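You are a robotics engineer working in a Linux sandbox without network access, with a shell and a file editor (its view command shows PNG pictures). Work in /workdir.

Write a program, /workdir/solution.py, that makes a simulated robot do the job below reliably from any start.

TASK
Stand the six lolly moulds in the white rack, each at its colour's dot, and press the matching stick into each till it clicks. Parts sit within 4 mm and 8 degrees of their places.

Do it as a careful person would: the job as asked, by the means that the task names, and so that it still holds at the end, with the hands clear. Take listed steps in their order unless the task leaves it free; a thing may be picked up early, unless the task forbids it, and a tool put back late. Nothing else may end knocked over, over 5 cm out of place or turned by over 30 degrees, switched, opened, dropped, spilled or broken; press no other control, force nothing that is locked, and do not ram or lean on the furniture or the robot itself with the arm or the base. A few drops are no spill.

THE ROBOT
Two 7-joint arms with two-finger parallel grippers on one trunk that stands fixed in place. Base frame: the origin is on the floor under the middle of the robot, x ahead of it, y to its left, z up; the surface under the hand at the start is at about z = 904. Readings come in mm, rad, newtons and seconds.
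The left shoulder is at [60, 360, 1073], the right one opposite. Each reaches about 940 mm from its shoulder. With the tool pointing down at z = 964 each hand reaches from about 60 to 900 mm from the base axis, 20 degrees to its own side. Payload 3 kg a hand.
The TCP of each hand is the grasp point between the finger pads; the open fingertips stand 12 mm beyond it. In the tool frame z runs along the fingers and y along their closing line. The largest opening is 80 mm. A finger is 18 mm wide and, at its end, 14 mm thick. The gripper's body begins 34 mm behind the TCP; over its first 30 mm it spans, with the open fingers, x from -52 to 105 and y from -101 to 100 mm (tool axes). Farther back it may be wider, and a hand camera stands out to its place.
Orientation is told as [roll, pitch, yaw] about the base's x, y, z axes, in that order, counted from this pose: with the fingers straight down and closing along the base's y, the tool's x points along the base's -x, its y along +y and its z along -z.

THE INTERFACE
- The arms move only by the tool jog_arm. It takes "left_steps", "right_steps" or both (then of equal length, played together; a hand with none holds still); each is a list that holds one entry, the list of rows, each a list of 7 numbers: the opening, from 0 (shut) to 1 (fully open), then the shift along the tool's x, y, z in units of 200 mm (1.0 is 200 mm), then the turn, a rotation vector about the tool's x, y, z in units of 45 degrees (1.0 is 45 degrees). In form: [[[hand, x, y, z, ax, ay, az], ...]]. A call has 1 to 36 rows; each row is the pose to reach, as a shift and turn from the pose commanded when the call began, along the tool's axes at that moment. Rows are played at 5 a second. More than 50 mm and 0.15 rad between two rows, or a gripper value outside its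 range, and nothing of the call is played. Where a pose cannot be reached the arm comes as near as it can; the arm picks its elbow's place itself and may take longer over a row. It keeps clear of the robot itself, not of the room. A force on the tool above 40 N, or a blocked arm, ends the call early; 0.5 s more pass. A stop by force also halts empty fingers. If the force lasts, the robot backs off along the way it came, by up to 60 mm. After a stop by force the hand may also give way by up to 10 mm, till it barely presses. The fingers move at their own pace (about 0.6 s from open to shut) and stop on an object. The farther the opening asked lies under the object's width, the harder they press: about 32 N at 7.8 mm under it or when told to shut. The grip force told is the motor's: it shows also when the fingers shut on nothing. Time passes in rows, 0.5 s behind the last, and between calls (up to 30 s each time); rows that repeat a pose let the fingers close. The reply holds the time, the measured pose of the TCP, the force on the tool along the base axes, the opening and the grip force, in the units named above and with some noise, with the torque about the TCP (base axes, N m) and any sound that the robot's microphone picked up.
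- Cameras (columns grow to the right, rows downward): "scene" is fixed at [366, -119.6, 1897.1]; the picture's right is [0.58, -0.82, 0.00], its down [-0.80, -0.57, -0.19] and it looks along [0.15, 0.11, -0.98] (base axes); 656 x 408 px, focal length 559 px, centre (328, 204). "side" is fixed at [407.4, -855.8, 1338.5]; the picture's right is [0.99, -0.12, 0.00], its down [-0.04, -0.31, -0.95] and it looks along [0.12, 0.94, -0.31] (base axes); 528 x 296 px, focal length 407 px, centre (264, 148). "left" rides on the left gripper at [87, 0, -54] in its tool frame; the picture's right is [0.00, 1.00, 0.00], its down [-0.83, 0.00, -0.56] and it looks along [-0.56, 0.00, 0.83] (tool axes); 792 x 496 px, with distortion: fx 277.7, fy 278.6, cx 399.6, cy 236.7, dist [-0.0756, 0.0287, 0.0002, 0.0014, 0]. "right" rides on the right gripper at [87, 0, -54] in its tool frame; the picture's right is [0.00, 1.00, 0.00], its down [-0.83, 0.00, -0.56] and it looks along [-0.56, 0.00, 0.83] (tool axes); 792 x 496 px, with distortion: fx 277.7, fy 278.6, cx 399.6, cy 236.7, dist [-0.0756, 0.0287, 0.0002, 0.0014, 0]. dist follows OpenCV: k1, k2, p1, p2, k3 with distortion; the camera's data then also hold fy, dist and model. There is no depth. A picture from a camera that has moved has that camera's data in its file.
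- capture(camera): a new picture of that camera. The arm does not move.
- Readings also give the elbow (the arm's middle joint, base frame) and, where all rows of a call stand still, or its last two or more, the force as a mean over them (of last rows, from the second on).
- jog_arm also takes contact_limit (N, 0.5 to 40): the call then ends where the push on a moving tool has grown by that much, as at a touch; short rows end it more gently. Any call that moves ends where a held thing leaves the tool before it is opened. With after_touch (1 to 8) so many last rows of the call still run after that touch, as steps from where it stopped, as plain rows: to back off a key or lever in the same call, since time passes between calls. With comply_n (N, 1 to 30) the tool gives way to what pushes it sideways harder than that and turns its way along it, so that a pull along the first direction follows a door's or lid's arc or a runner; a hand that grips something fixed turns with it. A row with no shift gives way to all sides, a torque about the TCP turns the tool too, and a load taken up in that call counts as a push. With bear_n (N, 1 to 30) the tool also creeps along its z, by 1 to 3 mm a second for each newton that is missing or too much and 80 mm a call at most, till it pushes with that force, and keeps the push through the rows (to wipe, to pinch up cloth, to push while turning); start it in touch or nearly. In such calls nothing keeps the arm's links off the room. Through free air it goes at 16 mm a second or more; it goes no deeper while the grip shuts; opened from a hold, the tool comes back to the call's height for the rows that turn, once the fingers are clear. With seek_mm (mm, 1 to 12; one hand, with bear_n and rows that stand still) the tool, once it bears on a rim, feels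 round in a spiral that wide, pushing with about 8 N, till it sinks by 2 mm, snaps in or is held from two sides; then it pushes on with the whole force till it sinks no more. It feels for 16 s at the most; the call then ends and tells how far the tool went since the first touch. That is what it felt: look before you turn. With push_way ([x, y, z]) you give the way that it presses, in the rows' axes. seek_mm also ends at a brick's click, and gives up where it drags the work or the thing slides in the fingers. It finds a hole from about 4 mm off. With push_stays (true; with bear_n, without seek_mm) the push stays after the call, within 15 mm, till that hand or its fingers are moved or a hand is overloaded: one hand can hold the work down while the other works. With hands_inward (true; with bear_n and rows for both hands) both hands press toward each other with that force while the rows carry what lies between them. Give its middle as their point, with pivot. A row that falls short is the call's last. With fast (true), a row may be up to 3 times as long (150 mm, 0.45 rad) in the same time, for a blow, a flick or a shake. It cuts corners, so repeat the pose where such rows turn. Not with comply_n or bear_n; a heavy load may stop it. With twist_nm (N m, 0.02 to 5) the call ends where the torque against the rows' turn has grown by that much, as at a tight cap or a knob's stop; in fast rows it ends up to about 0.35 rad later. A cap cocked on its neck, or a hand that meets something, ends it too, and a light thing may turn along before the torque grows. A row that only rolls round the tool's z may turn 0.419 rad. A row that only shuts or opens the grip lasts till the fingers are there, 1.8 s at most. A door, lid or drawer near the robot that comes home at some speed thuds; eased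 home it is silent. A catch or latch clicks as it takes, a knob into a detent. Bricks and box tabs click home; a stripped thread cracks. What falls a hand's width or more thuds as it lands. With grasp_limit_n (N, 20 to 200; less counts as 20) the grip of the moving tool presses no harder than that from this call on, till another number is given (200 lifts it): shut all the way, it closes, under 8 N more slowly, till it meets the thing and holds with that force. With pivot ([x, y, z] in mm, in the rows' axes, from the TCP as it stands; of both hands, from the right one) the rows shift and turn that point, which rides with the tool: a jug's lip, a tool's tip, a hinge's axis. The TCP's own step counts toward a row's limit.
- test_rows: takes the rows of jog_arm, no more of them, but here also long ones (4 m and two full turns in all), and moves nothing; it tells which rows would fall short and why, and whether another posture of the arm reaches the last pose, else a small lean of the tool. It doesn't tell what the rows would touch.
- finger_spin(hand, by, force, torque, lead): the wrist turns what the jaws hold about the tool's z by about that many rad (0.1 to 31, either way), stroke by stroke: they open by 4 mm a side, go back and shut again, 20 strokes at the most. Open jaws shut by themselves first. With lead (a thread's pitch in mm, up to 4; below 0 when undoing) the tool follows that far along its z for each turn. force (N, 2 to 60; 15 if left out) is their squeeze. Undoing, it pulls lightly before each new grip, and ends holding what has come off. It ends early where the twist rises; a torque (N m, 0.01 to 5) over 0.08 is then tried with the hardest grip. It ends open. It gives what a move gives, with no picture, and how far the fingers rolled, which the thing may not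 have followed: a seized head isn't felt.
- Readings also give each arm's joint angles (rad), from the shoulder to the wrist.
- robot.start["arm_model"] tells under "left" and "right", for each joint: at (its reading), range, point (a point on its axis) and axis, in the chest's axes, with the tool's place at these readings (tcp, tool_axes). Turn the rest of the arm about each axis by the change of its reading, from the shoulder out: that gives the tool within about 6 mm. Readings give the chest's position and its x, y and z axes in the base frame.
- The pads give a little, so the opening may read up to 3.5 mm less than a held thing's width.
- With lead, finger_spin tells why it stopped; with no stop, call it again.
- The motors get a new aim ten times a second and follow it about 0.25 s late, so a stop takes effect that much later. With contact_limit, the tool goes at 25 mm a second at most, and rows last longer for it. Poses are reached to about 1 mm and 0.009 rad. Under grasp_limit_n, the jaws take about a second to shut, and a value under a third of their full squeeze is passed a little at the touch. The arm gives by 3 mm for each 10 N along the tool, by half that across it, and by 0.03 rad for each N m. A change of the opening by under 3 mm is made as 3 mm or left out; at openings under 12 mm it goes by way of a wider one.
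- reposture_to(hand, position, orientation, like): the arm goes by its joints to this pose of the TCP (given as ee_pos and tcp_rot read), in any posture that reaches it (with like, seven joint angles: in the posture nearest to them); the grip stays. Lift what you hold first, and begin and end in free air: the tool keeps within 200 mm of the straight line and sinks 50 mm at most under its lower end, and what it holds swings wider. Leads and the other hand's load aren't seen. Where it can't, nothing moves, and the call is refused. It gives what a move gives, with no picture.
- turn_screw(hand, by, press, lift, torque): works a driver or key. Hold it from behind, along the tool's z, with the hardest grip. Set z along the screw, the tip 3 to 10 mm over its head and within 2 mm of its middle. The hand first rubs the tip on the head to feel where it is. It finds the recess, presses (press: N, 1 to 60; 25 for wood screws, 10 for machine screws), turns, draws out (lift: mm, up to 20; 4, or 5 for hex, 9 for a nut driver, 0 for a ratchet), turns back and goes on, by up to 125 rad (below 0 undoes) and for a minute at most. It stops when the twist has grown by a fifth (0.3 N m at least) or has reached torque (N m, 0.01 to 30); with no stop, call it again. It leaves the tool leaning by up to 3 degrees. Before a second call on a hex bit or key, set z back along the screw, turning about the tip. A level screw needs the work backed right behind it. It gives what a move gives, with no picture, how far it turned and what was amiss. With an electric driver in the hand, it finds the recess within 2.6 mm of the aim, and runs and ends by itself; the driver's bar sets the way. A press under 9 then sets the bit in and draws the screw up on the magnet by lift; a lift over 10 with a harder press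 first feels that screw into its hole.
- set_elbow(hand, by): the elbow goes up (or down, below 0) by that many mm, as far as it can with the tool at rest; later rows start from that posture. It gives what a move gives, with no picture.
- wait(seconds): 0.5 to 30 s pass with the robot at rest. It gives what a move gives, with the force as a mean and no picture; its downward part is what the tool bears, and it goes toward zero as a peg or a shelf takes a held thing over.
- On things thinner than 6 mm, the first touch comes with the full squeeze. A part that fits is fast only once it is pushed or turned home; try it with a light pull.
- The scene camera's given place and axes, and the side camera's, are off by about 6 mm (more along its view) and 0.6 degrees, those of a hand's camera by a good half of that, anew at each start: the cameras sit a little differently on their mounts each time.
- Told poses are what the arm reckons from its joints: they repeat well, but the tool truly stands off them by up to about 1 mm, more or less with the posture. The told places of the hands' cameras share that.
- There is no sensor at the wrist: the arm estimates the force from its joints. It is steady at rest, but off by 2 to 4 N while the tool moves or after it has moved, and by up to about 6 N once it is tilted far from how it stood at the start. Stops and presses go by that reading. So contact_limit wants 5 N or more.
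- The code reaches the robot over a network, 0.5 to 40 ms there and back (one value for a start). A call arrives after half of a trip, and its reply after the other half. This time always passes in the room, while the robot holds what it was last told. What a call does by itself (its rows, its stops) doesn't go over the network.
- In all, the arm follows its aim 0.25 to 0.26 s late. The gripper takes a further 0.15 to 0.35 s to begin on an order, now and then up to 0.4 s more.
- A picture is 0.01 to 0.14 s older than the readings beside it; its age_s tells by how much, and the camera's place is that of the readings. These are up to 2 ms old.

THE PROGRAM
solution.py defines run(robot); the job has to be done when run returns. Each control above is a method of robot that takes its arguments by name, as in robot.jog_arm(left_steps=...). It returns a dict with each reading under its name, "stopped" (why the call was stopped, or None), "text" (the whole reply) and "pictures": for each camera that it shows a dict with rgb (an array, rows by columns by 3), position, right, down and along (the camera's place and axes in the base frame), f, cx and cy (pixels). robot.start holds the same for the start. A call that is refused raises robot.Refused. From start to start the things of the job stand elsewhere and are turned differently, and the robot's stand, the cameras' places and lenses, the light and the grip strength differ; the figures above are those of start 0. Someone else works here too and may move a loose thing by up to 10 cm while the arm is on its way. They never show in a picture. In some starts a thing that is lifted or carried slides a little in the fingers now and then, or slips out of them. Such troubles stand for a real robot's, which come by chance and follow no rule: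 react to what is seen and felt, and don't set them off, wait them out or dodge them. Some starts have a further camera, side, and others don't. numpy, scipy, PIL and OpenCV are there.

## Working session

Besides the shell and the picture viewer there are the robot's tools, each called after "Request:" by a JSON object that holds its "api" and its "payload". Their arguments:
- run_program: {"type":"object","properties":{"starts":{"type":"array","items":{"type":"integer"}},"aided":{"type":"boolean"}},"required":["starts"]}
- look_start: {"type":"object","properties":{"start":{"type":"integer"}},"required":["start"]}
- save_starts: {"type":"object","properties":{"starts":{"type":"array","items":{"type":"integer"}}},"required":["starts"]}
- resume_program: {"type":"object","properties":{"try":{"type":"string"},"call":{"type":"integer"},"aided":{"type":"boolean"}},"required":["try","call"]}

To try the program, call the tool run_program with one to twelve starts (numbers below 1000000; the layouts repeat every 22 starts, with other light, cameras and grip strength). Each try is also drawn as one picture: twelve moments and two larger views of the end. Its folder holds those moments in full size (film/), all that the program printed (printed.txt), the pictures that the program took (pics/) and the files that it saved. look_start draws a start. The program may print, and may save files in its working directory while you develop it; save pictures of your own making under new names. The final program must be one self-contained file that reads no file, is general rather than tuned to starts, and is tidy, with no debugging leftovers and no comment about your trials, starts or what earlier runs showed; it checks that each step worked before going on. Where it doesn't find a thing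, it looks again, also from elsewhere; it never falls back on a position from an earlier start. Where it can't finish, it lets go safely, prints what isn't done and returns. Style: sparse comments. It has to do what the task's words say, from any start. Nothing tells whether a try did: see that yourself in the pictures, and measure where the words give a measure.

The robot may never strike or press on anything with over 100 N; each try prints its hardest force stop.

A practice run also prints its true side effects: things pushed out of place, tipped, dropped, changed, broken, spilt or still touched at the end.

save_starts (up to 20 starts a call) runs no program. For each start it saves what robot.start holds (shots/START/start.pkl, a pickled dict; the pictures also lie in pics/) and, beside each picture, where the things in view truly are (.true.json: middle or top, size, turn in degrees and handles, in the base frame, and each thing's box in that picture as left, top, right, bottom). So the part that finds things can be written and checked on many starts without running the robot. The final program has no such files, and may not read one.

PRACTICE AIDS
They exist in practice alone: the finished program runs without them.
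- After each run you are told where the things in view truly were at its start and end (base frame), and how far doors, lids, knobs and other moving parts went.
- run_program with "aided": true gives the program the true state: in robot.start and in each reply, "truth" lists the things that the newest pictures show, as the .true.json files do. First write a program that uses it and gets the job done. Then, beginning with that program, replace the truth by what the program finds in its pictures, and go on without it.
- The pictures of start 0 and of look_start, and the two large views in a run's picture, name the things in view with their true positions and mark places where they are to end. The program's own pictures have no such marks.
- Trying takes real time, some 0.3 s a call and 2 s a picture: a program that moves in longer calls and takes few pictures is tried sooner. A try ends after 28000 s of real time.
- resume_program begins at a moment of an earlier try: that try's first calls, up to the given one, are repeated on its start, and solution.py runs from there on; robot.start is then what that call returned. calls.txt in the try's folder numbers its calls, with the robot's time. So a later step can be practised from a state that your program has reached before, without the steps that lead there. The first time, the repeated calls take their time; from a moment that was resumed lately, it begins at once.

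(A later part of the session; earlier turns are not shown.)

```bash
cd /workdir && wc -l src/*.py && cat src/f_plan.py
```

```text
   97 src/a_core.py
  203 src/b_shapes.py
  293 src/c_view.py
  252 src/c_wparts.py
   99 src/d_arm.py
  174 src/e_motion.py
  157 src/f_plan.py
  342 src/g_job.py
   45 src/z_debug.py
 1662 total
# ---------------------------------------------------------------- planning

REGRASP, COSTLY = 3.0, 50.0
Pick = collections.namedtuple('Pick', 'cost hand tool slant hold width opening base change')
Put = collections.namedtuple('Put', 'cost tool final')


def crowding(room, least, ample, weight=1):
    return weight * (1 - np.maximum(room, 0) / ample) ** 2 + 10 * np.maximum(least - room, 0)


def cheapest(picks):
    return picks[0].cost if picks else np.inf


def fittest(picks):
    """The cheapest picks, but only two for one hand and hold."""
    counts, kept = collections.Counter(), []
    for pick in sorted(picks, key=lambda pick: pick.cost):
        counts[pick.hand, pick.base] += 1
        kept += [pick] * (counts[pick.hand, pick.base] <= 2)
    return kept[:80]


def overlap(shape, holds, skews, widths):
    """The share of the worse placed pad that meets the part as the fingers close."""
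    pads, ways = PAD_POINTS @ skews.transpose(0, 2, 1), skews[:, None, :, 1]
    shares = []
    for side in (0.35, -0.35):
        points = pads + ways * ((side * widths[:, None] - pads[..., 1]) / ways[..., 1])[..., None]
        shares.append((shape.solids.distance(apply(holds, points).reshape(-1, 3)) < 0).reshape(-1, len(PAD_POINTS)).mean(1))
    return np.minimum(*shares)


def clear_height(tool, slant, carried, world):
    """The least height above the tool pose at which the hand and its load are well clear."""
    heights = np.arange(35, 150, 6)
    return heights[np.argmax(carried.at(withdrawn(tool, heights, slant)).clearance(world, 18) - 0.06 * heights)]


class Planner:
    """Rates holds, and chains them by way of stops on the free counter where one hold won't do."""

    def __init__(self, scene, arms, random):
        self.scene, self.arms, self.random, self.tables = scene, arms, random, {}

    def rate(self, part, tools, openings, extra=0.0, T=None, slant=0.0, most=COSTLY):
        """For each hand the cost, if under `most`, of coming down to each tool pose; the part lies at T if given."""
        surfaces, obstacles, cases = self.scene.surfaces(), self.scene.obstacles(part), tools.shape[:-2]
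        tools, openings = tools.reshape(-1, 4, 4), np.broadcast_to(openings, cases).ravel()
        tilt = np.arccos(np.clip(-tools[:, 2, 2], -1, 1))
        costs = np.broadcast_to(extra, (2,) + cases).reshape(2, -1) + np.where(tilt < 1.4, tilt ** 2, np.inf)
        for snag in self.scene.snags:
            costs += 2.5 * (norm(tools[:, :3, 3] - snag[:3, 3]) < 20) * ((tools * snag)[:, :3, :3].sum((1, 2)) > 2.88)
        live = np.flatnonzero(costs.min(0) < most)
        costs[:, live] += crowding(gripper(openings[live]).at(tools[live]).clearance(surfaces, 4), 0.7, 4)
        room = np.full(len(tools), 12.0)
        for height in (0, 14, 32, 55, 80):
            live = np.flatnonzero(costs.min(0) + crowding(room, 2, 12, 8) < most)
            lifted = withdrawn(tools[live], height, slant)
            room[live] = np.minimum(room[live], gripper(openings[live]).at(lifted).clearance(obstacles, 12))
            if slant and height > 14:
                load = part.solids().at(lifted @ inv(tools[live]))
                room[live] = np.minimum(room[live], load.clearance(obstacles, 8) + 4)
        costs += crowding(room, 2, 12, 8)
        if T is not None:
            live = np.flatnonzero(costs.min(0) < most)
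            passing = gripper(openings[live, None]).at(withdrawn(tools[live, None], np.array([0, 7, 14, 24]), slant))
            costs[:, live] += crowding(passing.clearance(part.shape.solids.at(T), 3.5).min(1), 0.5, 3.5, 3)
        for row, arm in zip(costs, self.arms.values()):
            live, others = np.split(np.argsort(row), [min((row < most).sum(), 1500)])
            row[others] = np.inf
            if len(live):
                way = withdrawn(tools[live, None], np.array([70, 14, 0]), slant)
                joints, strain = arm.track(arm.reach(way[:, 0], arm.rest)[0], way)
                free = arm.solids(joints[:, :2]).clearance(surfaces + obstacles, 25).min(1)
                row[live] += 2 * strain.max(1) + crowding(free, 5, 25, 3)
        return np.where(costs < most, costs, np.inf).reshape((2,) + cases)

    def rate_holds(self, part, T):
        holds = part.shape.holds
        return self.rate(part, T @ twins(holds.poses), holds.widths + SPARE, T=T, most=15).min(1)

    def stops(self, part):
        """Poses on the free counter in which the part may be put down for a new hold."""
        poses, things = [], self.scene.obstacles(part)
        R = part.shape.lying([0, 1, 2] if part.shape is MOULD else [0, 2], 30)
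        for side in (-1, 0, 1):
            spots = grid(np.arange(-300, -205, 15), side * 120 + np.arange(-60, 61, 20), [0]).reshape(-1, 3)
            room = np.minimum(things.distance(apply(self.scene.kitchen, spots + 20 * EZ)), 125)
            spot = spots[np.argmax(room - 0.1 * norm(spots - (-260, side * 120, 0)))]
            lowest = (R[:, 2] @ part.shape.corners.T).min(1)
            poses.append(self.scene.kitchen @ pose(spot - np.outer(lowest, EZ), about(EZ, 10 * side) @ R))
        poses = np.vstack(poses)
        return poses[part.shape.solids.at(poses).clearance(things, 30) > 20]

    def onward(self, part):
        """The cost of finishing from each hold in each hand, the stops, and the cost of finishing from those."""
        if part not in self.tables:
            stops, holds = self.stops(part), part.shape.holds
            costs = np.array([self.rate_holds(part, T) for T in stops]).reshape(len(stops), 2, len(holds.costs))
            held = self.rate_holds(part, self.scene.goal(part)) + holds.costs
            for _ in range(3):
                values = REGRASP + (costs + held).min((1, 2))
                held = np.minimum(held, (costs + values[:, None, None]).min(0, initial=np.inf) + holds.costs)
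            self.tables[part] = held, stops, values
        return self.tables[part]

    def options(self, part, held, bases, changes, most):
        """The best picks for holds that are shifted, turned and skewed; skewed fingers turn the part as they close."""
        holds, slant, k = part.shape.holds, float(part.T[2, 2] < 0.97), bases % len(part.shape.holds.costs)
        kept = twins(holds.poses).reshape(-1, 4, 4)[bases] @ small(changes * (1, 0, 1, 0, 1, 0))
        skews, widths, angles = turn(changes[:, 3:] * (1, 0, 1)), holds.widths[k], np.abs(changes[:, 3::2])
        openings = np.minimum(widths / np.cos(angles).prod(-1) + 18 * np.tan(angles).sum(-1) + SPARE + changes[:, 1], 80)
        extra = held[:, k] + 10 * norm(angles) + 40 * np.maximum(angles - (0.5, 0.8), 0).sum(1) + 0.1 * norm(changes[:, :3])
        tools = part.T @ kept @ pose(R=skews)
        costs = self.rate(part, tools, openings, extra, part.T, slant, most)
        order = np.argsort(costs, None)[:min(np.isfinite(costs).sum(), 400)]
        hands, cases = np.unravel_index(order, costs.shape)
        costs = costs[hands, cases] + 60 * np.maximum(0.28 - overlap(part.shape, kept[cases], skews[cases], widths[cases]), 0)
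        return [Pick(cost, HANDS[hand], tools[i], slant, kept[i], widths[i], openings[i], bases[i], changes[i])
                for cost, hand, i in zip(costs, hands, cases)]

    def picks(self, part, effort):
        """Ways to take the part, best first; with effort also by way of stops, and bettered in so many rounds."""
        holds = part.shape.holds
        held = self.onward(part)[0] if effort else self.rate_holds(part, self.scene.goal(part)) + holds.costs
        bases = np.arange(2 * len(holds.costs))
        picks = fittest(self.options(part, held, bases, np.zeros((len(bases), 6)), COSTLY))
        for generation in range(effort):
            if cheapest(picks) < held.min() + 5:
                break
            if generation % 10 == 0 or not picks:
                parents = np.tile(bases, 8)
                changes = self.random.triangular(-1, 0, 1, (len(parents), 6)) * (5, 0, 6, 0.6, 0.15, 0.85)
            else:
                chosen = [picks[i] for i in (self.random.random(500) ** 2 * len(picks)).astype(int)]
                parents = np.array([pick.base for pick in chosen])
                changes = [pick.change for pick in chosen] + (self.random.normal(size=(500, 6)) * (2, 1, 2, 0.12, 0.12, 0.12)
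                                                              * self.random.uniform(0.15, 1, (500, 1)))
            picks = fittest(picks + self.options(part, held, parents, changes, 400))
        return [pick for pick in picks if pick.cost < COSTLY]

    def puts(self, part, hand, hold, width, to_goal):
        """Ways to put the held part down, best first."""
        def rated(T, values, final):
            tools = T[:, None] @ twins(hold)
            costs = self.rate(part, tools, width + SPARE, values[:, None])[HANDS.index(hand)]
            return [Put(costs[k], tools[k], final) for k in zip(*np.nonzero(np.isfinite(costs)))]

        puts = rated(self.scene.goal(part)[None], np.zeros(1), True) if to_goal else []
        if not any(put.cost < REGRASP + 1 for put in puts):
            _, stops, values = self.onward(part)
            puts += rated(stops, np.minimum(values, 30), False)
        return sorted(puts, key=lambda put: put.cost)
```

```bash
cd /workdir && cat src/g_job.py
```

```text
# ---------------------------------------------------------------- the job

SURVEY = np.array([(60, 148, 212, 0, 0, -1.57), (95, 90, 205, 0, 0, 0),
                   (-25, 105, 215, 0, 0, 0.95), (-190, 130, 250, 0, 0.3, 0)])
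UNSEEN = boxes((-380, 260, -340, 340, 0, 150))
ROUNDS, TRIES = 30, 10
# Where a part's foot may be instead (mm across and along the fingers' closing line), likeliest first.
FEELS = ((0, 0), (-3.5, 0), (3.5, 0), (0, 2.5), (0, -2.5), (-7, 0), (7, 0))
Load = collections.namedtuple('Load', 'part hand hold width')


def other(hand):
    return HANDS[hand == 'left']


def carried(load, margin=0.0):
    return gripper(load.width) + load.part.shape.solids.at(inv(load.hold)).grown(margin)


class Job:
    def __init__(self, robot):
        self.body, self.scene, self.load = Body(robot), None, None

    def planner(self, scene=None):
        return Planner(scene or self.scene, self.body.arms, self.body.random)

    def world(self, hand, without=None):
        return self.body.solids(other(hand)) + self.scene.surfaces() + self.scene.obstacles(without)

    @contextlib.contextmanager
    def risking(self, tool):
        """If this goes wrong, later plans shun the tool pose."""
        self.scene.snags.append(tool)
        yield
        self.scene.snags.pop()

    def go(self, hand, poses, solids, world, speed=1.0, opening=None):
        """Move to the first pose, if there is a free way and the arm can go on through the others."""
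        arm = self.body.arms[hand]
        self.body.straighten(hand, solids, world)
        way = self.body.route(hand, self.body.joints(hand), poses[0], solids, world)
        if way is None or not np.isfinite(arm.track(way[1], poses[None])[1]).all():
            return False
        self.body.follow(hand, way[0], speed, opening)
        return True

    def park(self, hand):
        home = self.body.arms[hand].home
        if apart(self.body.tool(hand), home)[0] > 20 and not self.go(hand, home[None], gripper(80), self.world(hand), opening=80):
            raise Trouble('the %s hand has no free way back' % hand)

    # ---- looking

    def find_kitchen(self):
        body = self.body
        rack = find_rack([body.view(name, picture) for name, picture in body.state['pictures'].items()])
        crowd = boxes((420, 1000, -900, 900, 0, COUNTER_HEIGHT + 225), (620, 1000, -900, 900, COUNTER_HEIGHT + 500, 3000))
        for hand, offset in itertools.product(HANDS * 2, ((130, -330), (130, -500), (0, 0))):
            if rack is None:
                goal = shifted(body.arms[hand].home, (offset[0], offset[1] * body.arms[hand].side, 0))
                self.go(hand, goal[None], gripper(80), crowd + body.solids(other(hand)))
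                rack = find_rack([body.look(hand), body.look('scene')])
        self.scene = None if rack is None else Scene(rack)

    def look_round(self, hand, spots):
        """Pictures from above the counter, each taken as near its spot as the arm gets."""
        arm, views = self.body.arms[hand], []
        world = self.world(hand)
        if gripper(80).at(self.body.tool(hand)).clearance(UNSEEN.at(self.scene.kitchen), 9) > 8:
            world = world + UNSEEN.at(self.scene.kitchen)
        for spot in spots:
            T = self.scene.kitchen @ from_swing(spot * np.tile((1, arm.side), 3))
            goals = shifted(T, np.outer(np.arange(0, 200, 15), unit((arm.points[0] - T[:3, 3]) * (1, 1, 0))))
            joints, strain = arm.reach(goals, arm.rest)
            room = np.minimum(gripper(80).at(goals).clearance(world, 20), arm.solids(joints).clearance(world, 20))
            if any(self.go(hand, goal[None], gripper(80), world, opening=80) for goal in goals[(strain < 0.8) & (room > 8)][:2]):
                views.append(self.body.look(hand))
        return views

    def survey(self):
        """Look at everything with both hands, and bring the scene up to date."""
        scene, first = self.scene, self.scene.slots is None
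        spots = SURVEY + (not first) * self.body.random.uniform(-1, 1, SURVEY.shape) * (25, 20, 0, 0, 0, 0.2)
        self.park('right')
        views = self.look_round('left', spots)
        self.park('left')
        views.append(self.body.look('scene'))
        views += self.look_round('right', spots[::-1])
        if first:
            scene.study_rack(views)
        elif not scene.follow_rack(views):
            rack = find_rack(views)
            if rack is None or not scene.follow_rack(views, rack, (12, 8, 5, 3, 1.5, 1)):
                raise Trouble('the rack is not to be seen')
        if scene.slots is None:
            raise Trouble('the dots cannot be told apart')
        scene.locate(views)
        for part in scene.parts:
            part.tries += 2 * (part.T is None)
        note(self, 'survey', scene.rack[:3, 3], [p.name for p in scene.parts if p.T is None])  #D
        keep(self, 'survey', views)  #D

    def check(self, part, view):
        """See that the rack and the other parts are still where they were."""
        scene = self.scene
        keep(self, 'check', [view], part, part.T)  #D
        if not scene.follow_rack([view]):
            raise Trouble('the rack has moved')
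        for neighbour in scene.parts:
            if neighbour is not part and neighbour.T is not None and not neighbour.doubted and scene.missing(neighbour, [view]):
                neighbour.doubted = True
                raise Trouble('the %s has moved' % neighbour.name)

    def look_at_load(self, play=0.0):
        """Correct the hold by a picture; `play` (rad) is how far the part may have turned as the fingers shut."""
        part, hand, hold, _ = self.load
        view = self.body.look(hand)
        fit = self.scene.in_hand(part, view.tool @ inv(hold), view, play)
        note(self, '  hand %.2f %d' % fit[1:], offset(inv(hold), inv(view.tool) @ fit.T))  #D
        keep(self, 'hand', [view], part, fit.T)  #D
        if fit.agreement < 0.3:
            raise Trouble('the %s does not show in the hand' % part.name)
        self.load, part.T = self.load._replace(hold=inv(fit.T) @ view.tool), fit.T
        try:
            self.check(part, view)
        finally:
            part.T = None

    # ---- handling

    def approach(self, part, picks):
        """Bring a hand over the part for the best pick that it can get to."""
        for pick in picks[:10]:
            hand = pick.hand
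            self.park(other(hand))
            world = self.world(hand)
            height = clear_height(pick.tool, pick.slant, gripper(pick.opening), world)
            way = withdrawn(pick.tool, np.array([height, 14, 0]), pick.slant)
            with self.risking(pick.tool):
                arrived = self.go(hand, way, gripper(pick.opening) + fingers(self.body.gap(hand)), world, opening=pick.opening)
            if arrived:
                note(self, 'take', part.name, hand, 'cost %.1f' % pick.cost, desc(pick.tool), pick.hold[:3, 3], 'w', pick.width, 'op %.0f' % pick.opening)  #D
                return pick
        raise Trouble('there is no free way to the %s' % part.name)

    def take(self, part, picks):
        body, scene = self.body, self.scene
        for _ in range(3):
            pick, planned = self.approach(part, picks), part.T
            hand, view = pick.hand, body.look(pick.hand)
            fit = scene.measure(part, view)
            note(self, '  hover %.2f %d' % fit[1:], offset(part.T, fit.T))  #D
            keep(self, 'hover', [view], part, fit.T)  #D
            if fit.agreement < 0.35:
                raise Trouble('the %s is not where it was' % part.name)
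            part.T = fit.T
            self.check(part, view)
            distance, angle = apart(planned, part.T)
            if distance < 5 and angle < 0.1:
                break
            picks = self.planner().picks(part, 4)
        tool = part.T @ inv(planned) @ pick.tool
        with self.risking(tool):
            if body.descend(hand, tool, 8, pick.slant) > 4:
                raise Trouble('the fingers met something on the way to the %s' % part.name)
            if body.state['stopped']:
                body.aims[hand] = raised(body.tool(hand), 1)
            body.grip(hand, 0)
            note(self, '  gap', body.gap(hand))  #D
            if body.gap(hand) < max(1.5, pick.width - 8):
                raise Trouble('the fingers missed the %s' % part.name)
        steady = apart(part.T @ pick.hold, tool)[1] < 0.02 and part.shape.ups(part.T)[:, 2].max() > np.cos(0.06)
        sunk, seat = part.shape is STICK and scene.in_place(part, 3), raised(tool, (scene.goal(part) - part.T)[2, 3])
        self.load, part.T = Load(part, hand, pick.hold, pick.width), None
        part.clicked = sunk and self.press(hand, seat) < 3
        if part.clicked:
            return self.let_go(scene.goal(part))
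        body.rise(hand, clear_height(tool, pick.slant, carried(self.load, 4), self.world(hand)), pick.slant)
        self.look_at_load(0.0 if steady else 0.08)

    def bring(self, to_goal):
        """Carry the load to above a place for it; gives the part's pose at that place and whether it is its goal."""
        load, world = self.load, self.world(self.load.hand)
        for put in self.planner().puts(*load, to_goal)[:12]:
            height = clear_height(put.tool, 0, carried(load, 4), world)
            if self.go(load.hand, raised(put.tool, np.array([height, 14, 0])), carried(load, 4), world, 0.7):
                note(self, '  put', 'goal' if put.final else 'stop', 'cost %.1f' % put.cost, desc(put.tool), (put.tool @ inv(load.hold))[:3, 3])  #D
                return put.tool @ inv(load.hold), put.final
        raise Trouble('there is no free way with the %s' % load.part.name)

    def press(self, hand, seat):
        """Push down to the seat and a little beyond, until it clicks; gives the height left to go."""
        self.body.clicked = False
        for heights, force in (((19, 14, 10, 7, 4, 2, 0, -2, -4), 28), ((-5, -6.5, -8, -10, -12, -14, -16), 20)):
            heights = np.minimum(heights, (self.body.aims[hand] - seat)[2, 3])
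            self.body.creep(hand, raised(seat, np.unique(heights)[::-1]), force)
            left = (self.body.tool(hand) - seat)[2, 3]
            note(self, '  press %.1f' % left, self.body.state[hand + '_wrist_force'], self.body.clicked)  #D
            if self.body.clicked or self.body.state['stopped']:
                break
        return left

    def insert(self, place):
        """Put the load into its slot or its mould, feeling for the opening if it lands on the rim."""
        body, (part, hand, hold, _) = self.body, self.load
        lever, hop = hold[2, 3] - part.shape.corners[:, 2].min(), 0
        for across, along in FEELS:
            seat = place @ hold @ pose((0, along, 0), turn(-across / lever * EY))
            if part.shape is MOULD:
                left, hop = body.descend(hand, raised(seat, -12), 7, hop=hop) - 12, 5
                note(self, '  lowered %.1f' % left, across, along, body.state[hand + '_wrist_force'])  #D
                if left < 20:
                    return left > -9
            elif body.descend(hand, raised(seat, 25), 8, hop=hop) > 3:
                hop = 5
            else:
                left, hop = self.press(hand, seat), 20
                if body.clicked or left < 3:
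                    return body.clicked or left > -9
        return False

    def let_go(self, place):
        body, (part, hand, hold, width) = self.body, self.load
        if body.state[hand + '_wrist_force'][2] > 6:
            body.play(hand, raised(body.tool(hand), 0.5)[None])
        body.grip(hand, max(width, body.gap(hand)) + SPARE)
        self.load, part.T = None, place
        part.clicked |= part.shape is STICK and body.clicked and self.scene.in_place(part)
        body.rise(hand, clear_height(body.aims[hand], 0, gripper(body.opening[hand]), self.world(hand)), speed=0.5)

    def put(self, to_goal):
        body, scene, (part, hand) = self.body, self.scene, self.load[:2]
        for attempt in range(4):
            place, final = self.bring(to_goal)
            rack, planned = scene.rack, self.load.hold
            self.look_at_load()
            distance, angle = apart(planned, self.load.hold)
            if (distance > 5 or angle > 0.12) and attempt < 3:
                continue
            above = body.aims[hand][2, 3]
            if final:
                place = scene.rack @ inv(rack) @ place
                to_goal = down = self.insert(place)
                scene.snags += [place @ self.load.hold] * (not down)
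            else:
                down = body.descend(hand, raised(place @ self.load.hold, -4), 7) < 14
            if down:
                return self.let_go(place)
            body.rise(hand, above - body.aims[hand][2, 3])
        raise Trouble('the %s would not go down' % part.name)

    def ready(self, part):
        """Moulds come first; a stick's turn comes when no mould is left to try."""
        return part.shape is MOULD or (self.scene.in_place(self.scene.partner(part))
                                       and not any(p.shape is MOULD for p in self.waiting(lost=True)))

    def waiting(self, lost=False):
        return [part for part in self.scene.parts
                if not self.scene.done(part) and part.tries < TRIES and (lost or part.T is not None)]

    def advance(self, part, picks):
        """Take the part to its goal, or to the free counter if its turn has not come."""
        while picks and part.tries < TRIES:
            part.tries += 1
            self.take(part, picks)
            if self.load:
                self.put(self.ready(part))
            picks = self.ready(part) and not self.scene.in_place(part) and self.planner().picks(part, 2)

    def pressing(self, part):
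        """The picks for a part, if it will be harder to take once the others are in the rack."""
        if RACK.at(self.scene.rack).distance(part.T[None, :3, 3])[0] > 130:
            return []
        later = copy.deepcopy(self.scene, {id(thing): thing for thing in (MOULD, STICK, part)})
        for p in later.parts:
            if p is not part and (p.shape is MOULD or part.shape is STICK):
                p.T = later.goal(p)
        now, then = self.planner(), self.planner(later)
        now.tables = then.tables
        cost, picks = cheapest(then.picks(part, 2)), now.picks(part, 2)
        note(self, 'pressing?', part.name, '%.1f %.1f' % (cheapest(picks), cost))  #D
        return picks if cheapest(picks) + 2 < cost else []

    def easiest(self):
        planner, parts = self.planner(), list(filter(self.ready, self.waiting()))
        for effort, some, most in ((0, [p for p in parts if p.T[2, 2] > 0.97], 6), (2, parts, np.inf), (12, parts, np.inf)):
            picks, part = min(((planner.picks(part, effort), part) for part in some),
                              key=lambda option: cheapest(option[0]), default=([], None))
            if cheapest(picks) < most:
                return part, picks
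        return None

    def work(self):
        for part in self.waiting():
            if part.T[2, 2] < 0.97:
                self.advance(part, self.pressing(part))
        for part, picks in iter(self.easiest, None):
            self.advance(part, picks)
        for part in filter(self.ready, self.waiting()):
            part.tries += 2

    def recover(self):
        """Get the hands empty and clear of everything."""
        body = self.body
        for hand in HANDS:
            body.aims[hand] = body.tool(hand)
            if self.load and self.load.hand == hand and body.gap(hand) > 1.5:
                with contextlib.suppress(Trouble):
                    body.rise(hand, clear_height(body.aims[hand], 0, carried(self.load, 4), self.world(hand)))
                    self.bring(False)
                body.descend(hand, raised(body.aims[hand], COUNTER_HEIGHT - body.aims[hand][2, 3]), 7)
                self.let_go(None)
            elif gripper(body.gap(hand)).at(body.aims[hand]).clearance(self.world(hand), 20) < 15:
                body.grip(hand, max(body.opening[hand], body.gap(hand) + 6))
                body.rise(hand, clear_height(body.aims[hand], 0, gripper(body.opening[hand]), self.world(hand)))
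        self.load = None


def run(robot):
    job, troubled = Job(robot), False
    job.find_kitchen()
    if job.scene is None:
        return print('Not done: the rack was not found.')
    for _ in range(ROUNDS):
        try:
            if troubled:
                job.recover()
            troubled = False
            job.survey()
            if not job.waiting(lost=True):
                break
            job.work()
        except Trouble as trouble:
            troubled = True
            note(job, 'TROUBLE', trouble)  #D
            if DEBUG_STOP(job): break  #D
    for hand in HANDS:
        with contextlib.suppress(Trouble):
            job.park(hand)
    undone = [part.name for part in job.scene.parts if not job.scene.done(part)]
    print('Not done: %s.' % ', '.join(undone) if undone else 'All six moulds stand in the rack with their sticks in.')
    finish(job)  #D
```

```bash
cd /workdir && cat src/a_core.py src/b_shapes.py
```

```text
"""Stand six lolly moulds in their rack and press the matching stick into each."""
import collections
import contextlib
import copy
import functools
import itertools

import cv2
import numpy as np
from scipy import ndimage
from scipy.optimize import linear_sum_assignment
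from scipy.spatial.transform import Rotation

HANDS = ('left', 'right')
COLOURS = ('red', 'orange', 'yellow', 'green', 'blue', 'purple')
EX, EY, EZ = np.eye(3)
TOOL_DOWN = np.diag([-1.0, 1.0, -1.0])
HALF_TURN = np.diag([-1.0, -1.0, 1.0, 1.0])


# ---------------------------------------------------------------- poses (4 x 4, mm)

def norm(v):
    return np.linalg.norm(v, axis=-1)


def unit(v):
    v = np.asarray(v, float)
    return v / np.maximum(norm(v), 1e-9)[..., None]


def turn(rotvec):
    rotvec = np.asarray(rotvec, float)
    return Rotation.from_rotvec(rotvec.reshape(-1, 3)).as_matrix().reshape(rotvec.shape[:-1] + (3, 3))


def rotvec(R):
    return Rotation.from_matrix(R.reshape(-1, 3, 3)).as_rotvec().reshape(R.shape[:-2] + (3,))


def pose(p=(0, 0, 0), R=np.eye(3)):
    p, R = np.asarray(p, float), np.asarray(R, float)
    T = np.zeros(np.broadcast_shapes(p.shape[:-1], R.shape[:-2]) + (4, 4))
    T[..., :3, :3], T[..., :3, 3], T[..., 3, 3] = R, p, 1
    return T


def inv(T):
    R = np.swapaxes(T[..., :3, :3], -1, -2)
    return pose(-(R @ T[..., :3, 3:])[..., 0], R)


def apply(T, points):
    return np.asarray(points, float) @ np.swapaxes(T[..., :3, :3], -1, -2) + (
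        T[..., None, :3, 3] if np.ndim(points) > 1 else T[..., :3, 3])


def shifted(T, offset):
    return pose(T[..., :3, 3] + offset, T[..., :3, :3])


def raised(T, height):
    return shifted(T, np.multiply.outer(height, EZ))


def small(x):
    return pose(x[..., :3], turn(x[..., 3:]))


def apart(A, B):
    """Distance (mm) and angle (rad) between poses."""
    D = inv(A) @ B
    return norm(D[..., :3, 3]), norm(rotvec(D[..., :3, :3]))


def blend(A, B, s):
    """Poses at the fractions s of the straight way from A to B."""
    s = np.asarray(s, float)[..., None]
    w = rotvec(B[..., :3, :3] @ np.swapaxes(A[..., :3, :3], -1, -2))
    return pose(A[..., :3, 3] * (1 - s) + B[..., :3, 3] * s, turn(w * s) @ A[..., :3, :3])


def frame(z, x):
    """Axes with the given z and with x as near as possible to the given one."""
    z = unit(z)
    y = unit(np.cross(z, x))
    return np.stack([np.cross(y, z), y, np.broadcast_to(z, y.shape)], -1)


def about(axis, degrees):
    return turn(np.radians(degrees)[..., None] * np.asarray(axis, float))


def grid(*axes):
    return np.stack(np.meshgrid(*axes, indexing='ij'), -1)


# ---------------------------------------------------------------- shapes

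class Solids:
    """Boxes with rounded edges; their poses may have leading axes for many cases at once."""

    def __init__(self, T, half, radius):
        self.T, self.half, self.radius = T, half, radius

    def __add__(self, other):
        cases = np.broadcast_shapes(self.T.shape[:-3], other.T.shape[:-3])
        return Solids(np.concatenate([np.broadcast_to(s.T, cases + s.T.shape[-3:]) for s in (self, other)], -3),
                      np.vstack([self.half, other.half]), np.r_[self.radius, other.radius])

    def at(self, T):
        return Solids(T[..., None, :, :] @ self.T, self.half, self.radius)

    def grown(self, margin):
        return Solids(self.T, self.half, self.radius + margin)

    def bounds(self):
        reach = (np.abs(self.T[..., :3, :3]) * self.half[:, None]).sum(-1) + self.radius[:, None]
        return self.T[..., :3, 3] - reach, self.T[..., :3, 3] + reach

    def clearance(self, fixed, limit):
        """For each case a lower bound of the gap to the fixed solids, up to `limit`."""
        cases = self.T.shape[:-3]
        T = self.T.reshape((-1,) + self.T.shape[-3:])
        low, high = (b.reshape(-1, len(self.half), 3) for b in self.bounds())
        result = np.full(len(T), float(limit))
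        for k, (start, end) in enumerate(zip(*fixed.bounds())):
            near = True
            for axis in (2, 0, 1):
                near = near & (low[..., axis] < end[axis] + limit) & (high[..., axis] > start[axis] - limit)
            case, box = np.nonzero(near)
            if len(case):
                gaps = box_gaps(inv(fixed.T[k]) @ T[case, box], fixed.half[k], self.half[box])
                np.minimum.at(result, case, gaps - fixed.radius[k] - self.radius[box])
        return result.reshape(cases)

    def hide(self, eye, points):
        """Which points lie behind one of the solids, seen from the eye."""
        T, size = inv(self.T), self.half + 0.7 * self.radius[:, None]
        start, hidden = apply(T, eye).T, [np.zeros(0, bool)]
        for first in range(0, len(points), 1000):
            way = (points[first:first + 1000] - eye) @ T[:, :3, :3].transpose(1, 2, 0) + 1e-9
            middle, spread = -start[:, None] / way, size.T[:, None] / np.abs(way)
            enter, leave = (middle - spread).max(0), (middle + spread).min(0)
            hidden.append(((enter < leave) & (enter < 1) & (leave > 0)).any(1))
        return np.concatenate(hidden)

    def distance(self, points):
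        out = np.abs(apply(inv(self.T), points)) - self.half[:, None]
        return (norm(np.maximum(out, 0)) + np.minimum(out.max(-1), 0) - self.radius[:, None]).min(0)


def boxes(*rows):
    """Solids from rows of x0, x1, y0, y1, z0, z1 and, if rounded, the radius."""
    rows = np.array([(*row, 0)[:7] for row in rows], float).reshape(-1, 7)
    low, high, radius = rows[:, 0:6:2], rows[:, 1:6:2], rows[:, 6]
    return Solids(pose((low + high) / 2), np.maximum((high - low) / 2 - radius[:, None], 0), radius)


def box_gaps(T, a, b):
    """Separation of boxes b, at the poses T, from the box a at the origin."""
    R, t = T[:, :3, :3], T[:, :3, 3]
    A = np.abs(R)
    faces = np.stack([np.abs(t) - a - (A * b[:, None]).sum(2),
                      np.abs((t[:, :, None] * R).sum(1)) - b - a @ A])
    gap = np.where(faces.max(-1) > 0, norm(np.maximum(faces, 0)), faces.max(-1)).max(0)
    i, j = [1, 2, 0], [2, 0, 1]
    edges = (np.abs(t[:, j, None] * R[:, i] - t[:, i, None] * R[:, j])
             - a[i, None] * A[:, j] - a[j, None] * A[:, i]
             - b[:, None, i] * A[:, :, j] - b[:, None, j] * A[:, :, i])
    edges = np.where(A < 0.999, edges / np.sqrt(np.maximum(1 - A * A, 1e-6)), -np.inf)
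    return np.maximum(gap, edges.max((1, 2)))


def prism(z0, z1, lower, upper, radius):
    """Corners of an upright piece whose ends are rounded rectangles of these sizes."""
    angles = np.radians(np.arange(4)[:, None] * 90 + np.linspace(0.01, 89.99, 4)).ravel()
    ring = np.c_[np.cos(angles), np.sin(angles)]
    return np.vstack([np.c_[np.sign(ring) * (np.array(size) / 2 - radius) + ring * radius, np.full(16, z)]
                      for z, size in ((z0, lower), (z1, upper))])


def yawed(x, y, degrees):
    return pose((x, y, 0), about(EZ, degrees))


# The rack's frame: origin under its middle, y along the row of slots, x away from the dots.
PITCH, RACK_TOP, DOT_X, SEAT = 54.0, 52.0, -23.0, 7.0
SLOT_Y = (np.arange(6) - 2.5) * PITCH
RACK = boxes((-36, 36, -168, 168, 0, 12), (-34, 22, -168, 168, 0, RACK_TOP))
PLATE = [prism(RACK_TOP - 3, RACK_TOP, (56, 57), (56, 57), 0) + (-6, y, 0) for y in np.linspace(-139.5, 139.5, 6)]
DOTS = [prism(RACK_TOP, RACK_TOP + 0.1, (15, 15), (15, 15), 7.5) + (DOT_X, y, 0) for y in SLOT_Y]

# The kitchen's frame: origin on the counter under the middle of the board, axes as the rack's.
COUNTER_HEIGHT, BOARD_THICKNESS = 904.0, 10.0
RACK_ON_BOARD = pose((4, 0, BOARD_THICKNESS))
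SURFACES = (boxes((-600, 400, -1200, 1200, -60, 0), (-140, 140, -185, 185, 0, BOARD_THICKNESS),
                  (-130, -102, -160, 160, 0, 14))
            + boxes((-110, 110, -85, 85, 0, 18)).at(yawed(-40, -335, -6)))
HOLDERS = boxes((-133, -99, -168, 168, 10, 64), (95, 131, -168, 168, 10, 30))
NEIGHBOURS = boxes(
    (-92, 177, 241, 409, -60, 206, 52),                                         # toaster
    (-120, -88, 303, 349, 141, 167, 5), (-103, -88, 282, 309, 23, 50, 4),       # its lever and knob
    (-75, 115, 460, 685, -40, 220, 40),                                         # kettle
    (85, 205, -460, -338, -50, 160, 42), (137, 153, -345, -288, 28, 137, 7),    # jug and handle
    (-150, -40, -560, -450, -30, 100, 30),                                      # mug
    (231, 293, -27, 35, 0, 80, 25),                                             # timer
    (186, 328, -234, -92, -10, 134, 70),                                        # teapot
    (210, 246, -110, -32, 40, 146, 14), (255, 300, -290, -220, 25, 128, 12),    # its spout and handle
    (244, 330, -410, -290, 0, 210),                                             # packet
    (305, 400, -1200, 1200, 0, 900),                                            # wall
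    (21, 400, -22, 1200, 522, 1200),                                            # cupboard
    (159, 400, -1200, -71, 500, 530), (235, 400, -400, -100, 330, 500))         # shelf

# In the tool's frame; a finger's y counts from its pad.
FINGER = boxes((-9, 9, 0, 15, -8, 12), (-10, 10, 0, 21, -19, -6), (-10.5, 10.5, 0, 27, -34, -17))
PAD = prism(-5.4, 8.6, (18, 8), (18, 8), 0) + (0.8, 4.8, 0)
PAD_POINTS = grid(np.linspace(-8, 8, 9), [0], np.linspace(-5, 11, 11)).reshape(-1, 3)
HAND = boxes((-21, 21, -102, 102, -108, -33, 6))
PALM = HAND + boxes((-52, -20, -17, 17, -80, -43, 2), (72, 108, -14, 14, -81, -46, 3), (20, 86, -6, 6, -100, -66),
                    (-45, 45, -45, 45, -215, -105, 28), (-30, 30, -92, 92, -162, -113, 18),
                    (-12, 12, -108, 108, -132, -100, 10))


def fingers(gap):
    side = np.multiply.outer(np.asarray(gap, float) / 2, EY)
    return FINGER.at(pose(side)) + FINGER.at(pose(-side, about(EZ, 180)))


def gripper(gap):
    return fingers(gap) + PALM


SPARE = 12.0
Holds = collections.namedtuple('Holds', 'poses widths costs')


def twins(poses):
    """Tool poses in a part's frame, and the same for the part turned by half a turn."""
    return np.stack([poses, HALF_TURN @ poses])


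class Shape:
    """A kind of part. Its z runs from the closed end or the blade to the mouth or the handle; x is the wide way."""

    def __init__(self, name, height, pieces, solids, rests, slabs):
        self.name, self.height, self.pieces, self.solids = name, height, pieces, solids
        self.corners = np.vstack(pieces)
        self.rests = np.array([about(axis, -tilt) for axis, tilt in rests])
        points = np.random.default_rng(0).uniform((-34, -26, -58), (34, 26, 58), (6000, 3))
        distance = solids.distance(points)
        self.core, self.shell = points[distance < 0][:70], points[(distance > 5) & (distance < 10)][:90]
        self.holds = Holds(*map(np.concatenate, zip(*(self.holds_on(*slab) for slab in slabs))))

    def holds_on(self, slab, closing, points, margin, cost):
        """The holds at these points that pinch the slab and keep `margin` off the rest of the part."""
        ways = about(closing, np.arange(0, 360, 15)) @ np.roll(closing, 1)
        poses = pose(grid(*points).reshape(-1, 1, 3), frame(ways, np.cross(closing, ways))).reshape(-1, 4, 4)
        covered = (slab.distance(apply(poses, PAD_POINTS).reshape(-1, 3)) < 0).reshape(len(poses), -1).mean(1)
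        width = 2 * abs(slab.half[0] @ closing)
        free = gripper(width + 2 * margin).at(poses).clearance(self.solids, 9) > margin - 0.2
        good = np.flatnonzero(free & (covered > 0.15))
        return poses[good], np.full(len(good), width), cost + 2 * (1 - covered[good]) ** 2

    def ups(self, T):
        """The directions that would be straight up if the part at T were at rest on something level."""
        return np.vstack([self.rests[:, 2], self.rests[:, 2] * (-1, -1, 1)]) @ T[:3, :3].T

    def lying(self, rests, step):
        return (about(EZ, np.arange(0, 360, step))[:, None] @ self.rests[rests]).reshape(-1, 3, 3)


MOUTH = prism(39.6, 39.7, (35.1, 19.1), (35.1, 19.1), 1.5)
TUBE, TUBE_LEVELS = boxes((-19.5, 19.5, -11.5, 11.5, -40, 40)), (30, 21, 5, -12, -28)
MOULD = Shape(
    'mould', SEAT + 40,
    [np.vstack([prism(-39.8, -38.6, (30.4, 14.6), (32.9, 17.1), 3), prism(-38.6, 39.7, (32.9, 17.1), (38.7, 22.7), 3)])],
    boxes((-17.5, 17.5, -9.5, 9.5, -40, -13, 2), (-18.5, 18.5, -10.5, 10.5, -17, 17, 2),
          (-19.5, 19.5, -11.5, 11.5, 13, 40, 2)),
    rests=((EX, 88), (EX, 0), (EY, 88), (EX, 180)),
    slabs=((TUBE, EY, ([0], [0], TUBE_LEVELS), 3, 0), (TUBE, EY, ([-12, 12], [0], TUBE_LEVELS), 3, 0.5),
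           (TUBE, EX, ([0], [-8.5, 0, 8.5], TUBE_LEVELS), 3, 0.3)))

HANDLE, CAP = boxes((-9, 9, -6, 6, 7, 45)), boxes((-22, 22, -14, 14, 3.4, 7.3))
BLADE, PLUG = boxes((-5.3, 5.3, -1.5, 1.5, -47, -3)), boxes((-15.2, 15.2, -7.8, 7.8, -3.8, 4, 1))
HANDLE_END = [(40 + 7 * np.sin(a), 4 + 14 * np.cos(a)) for a in np.radians([0, 30, 60, 90])]
CAP_BORDER = ([-12, 0, 12], [20.5, 21.5], [5.35]), ([28], [-6, 0, 6], [5.35]), ([-24.5, 24.5], [14, 18], [5.35])
STICK = Shape(
    'stick', SEAT + 77,
    [prism(-46.8, -3, (10.6, 3), (10.6, 3), 1), prism(-3.8, 4, (30.4, 15.6), (30.4, 15.6), 2),
     prism(3.5, 7.3, (43.8, 27.8), (43.8, 27.8), 5),
     np.vstack([prism(6, z, (18, 12), (width, 12), 2) for z, width in HANDLE_END])],
    BLADE + PLUG + CAP + boxes((-9, 9, -6, 6, 4, 47, 3)),
    rests=((EX, 102), (EX, 0), (EY, 111)),
    slabs=((HANDLE, EY, ([0], [0], [23, 28, 36]), 3, 0), (HANDLE, EY, ([-5, 5], [0], [23, 28]), 3, 0.3),
           (HANDLE, EX, ([0], [-7, -4, 0, 4, 7], [22, 27, 34]), 3, 0.3),
           (BLADE, EX, ([0], [-3, 3], [-22, -36]), 3, 1), (BLADE, EY, ([0], [0], [-22, -38]), 3, 0.8),
           *((CAP, closing, points, 0.5, 1.5) for closing in (EZ, -EZ) for points in CAP_BORDER)))
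```

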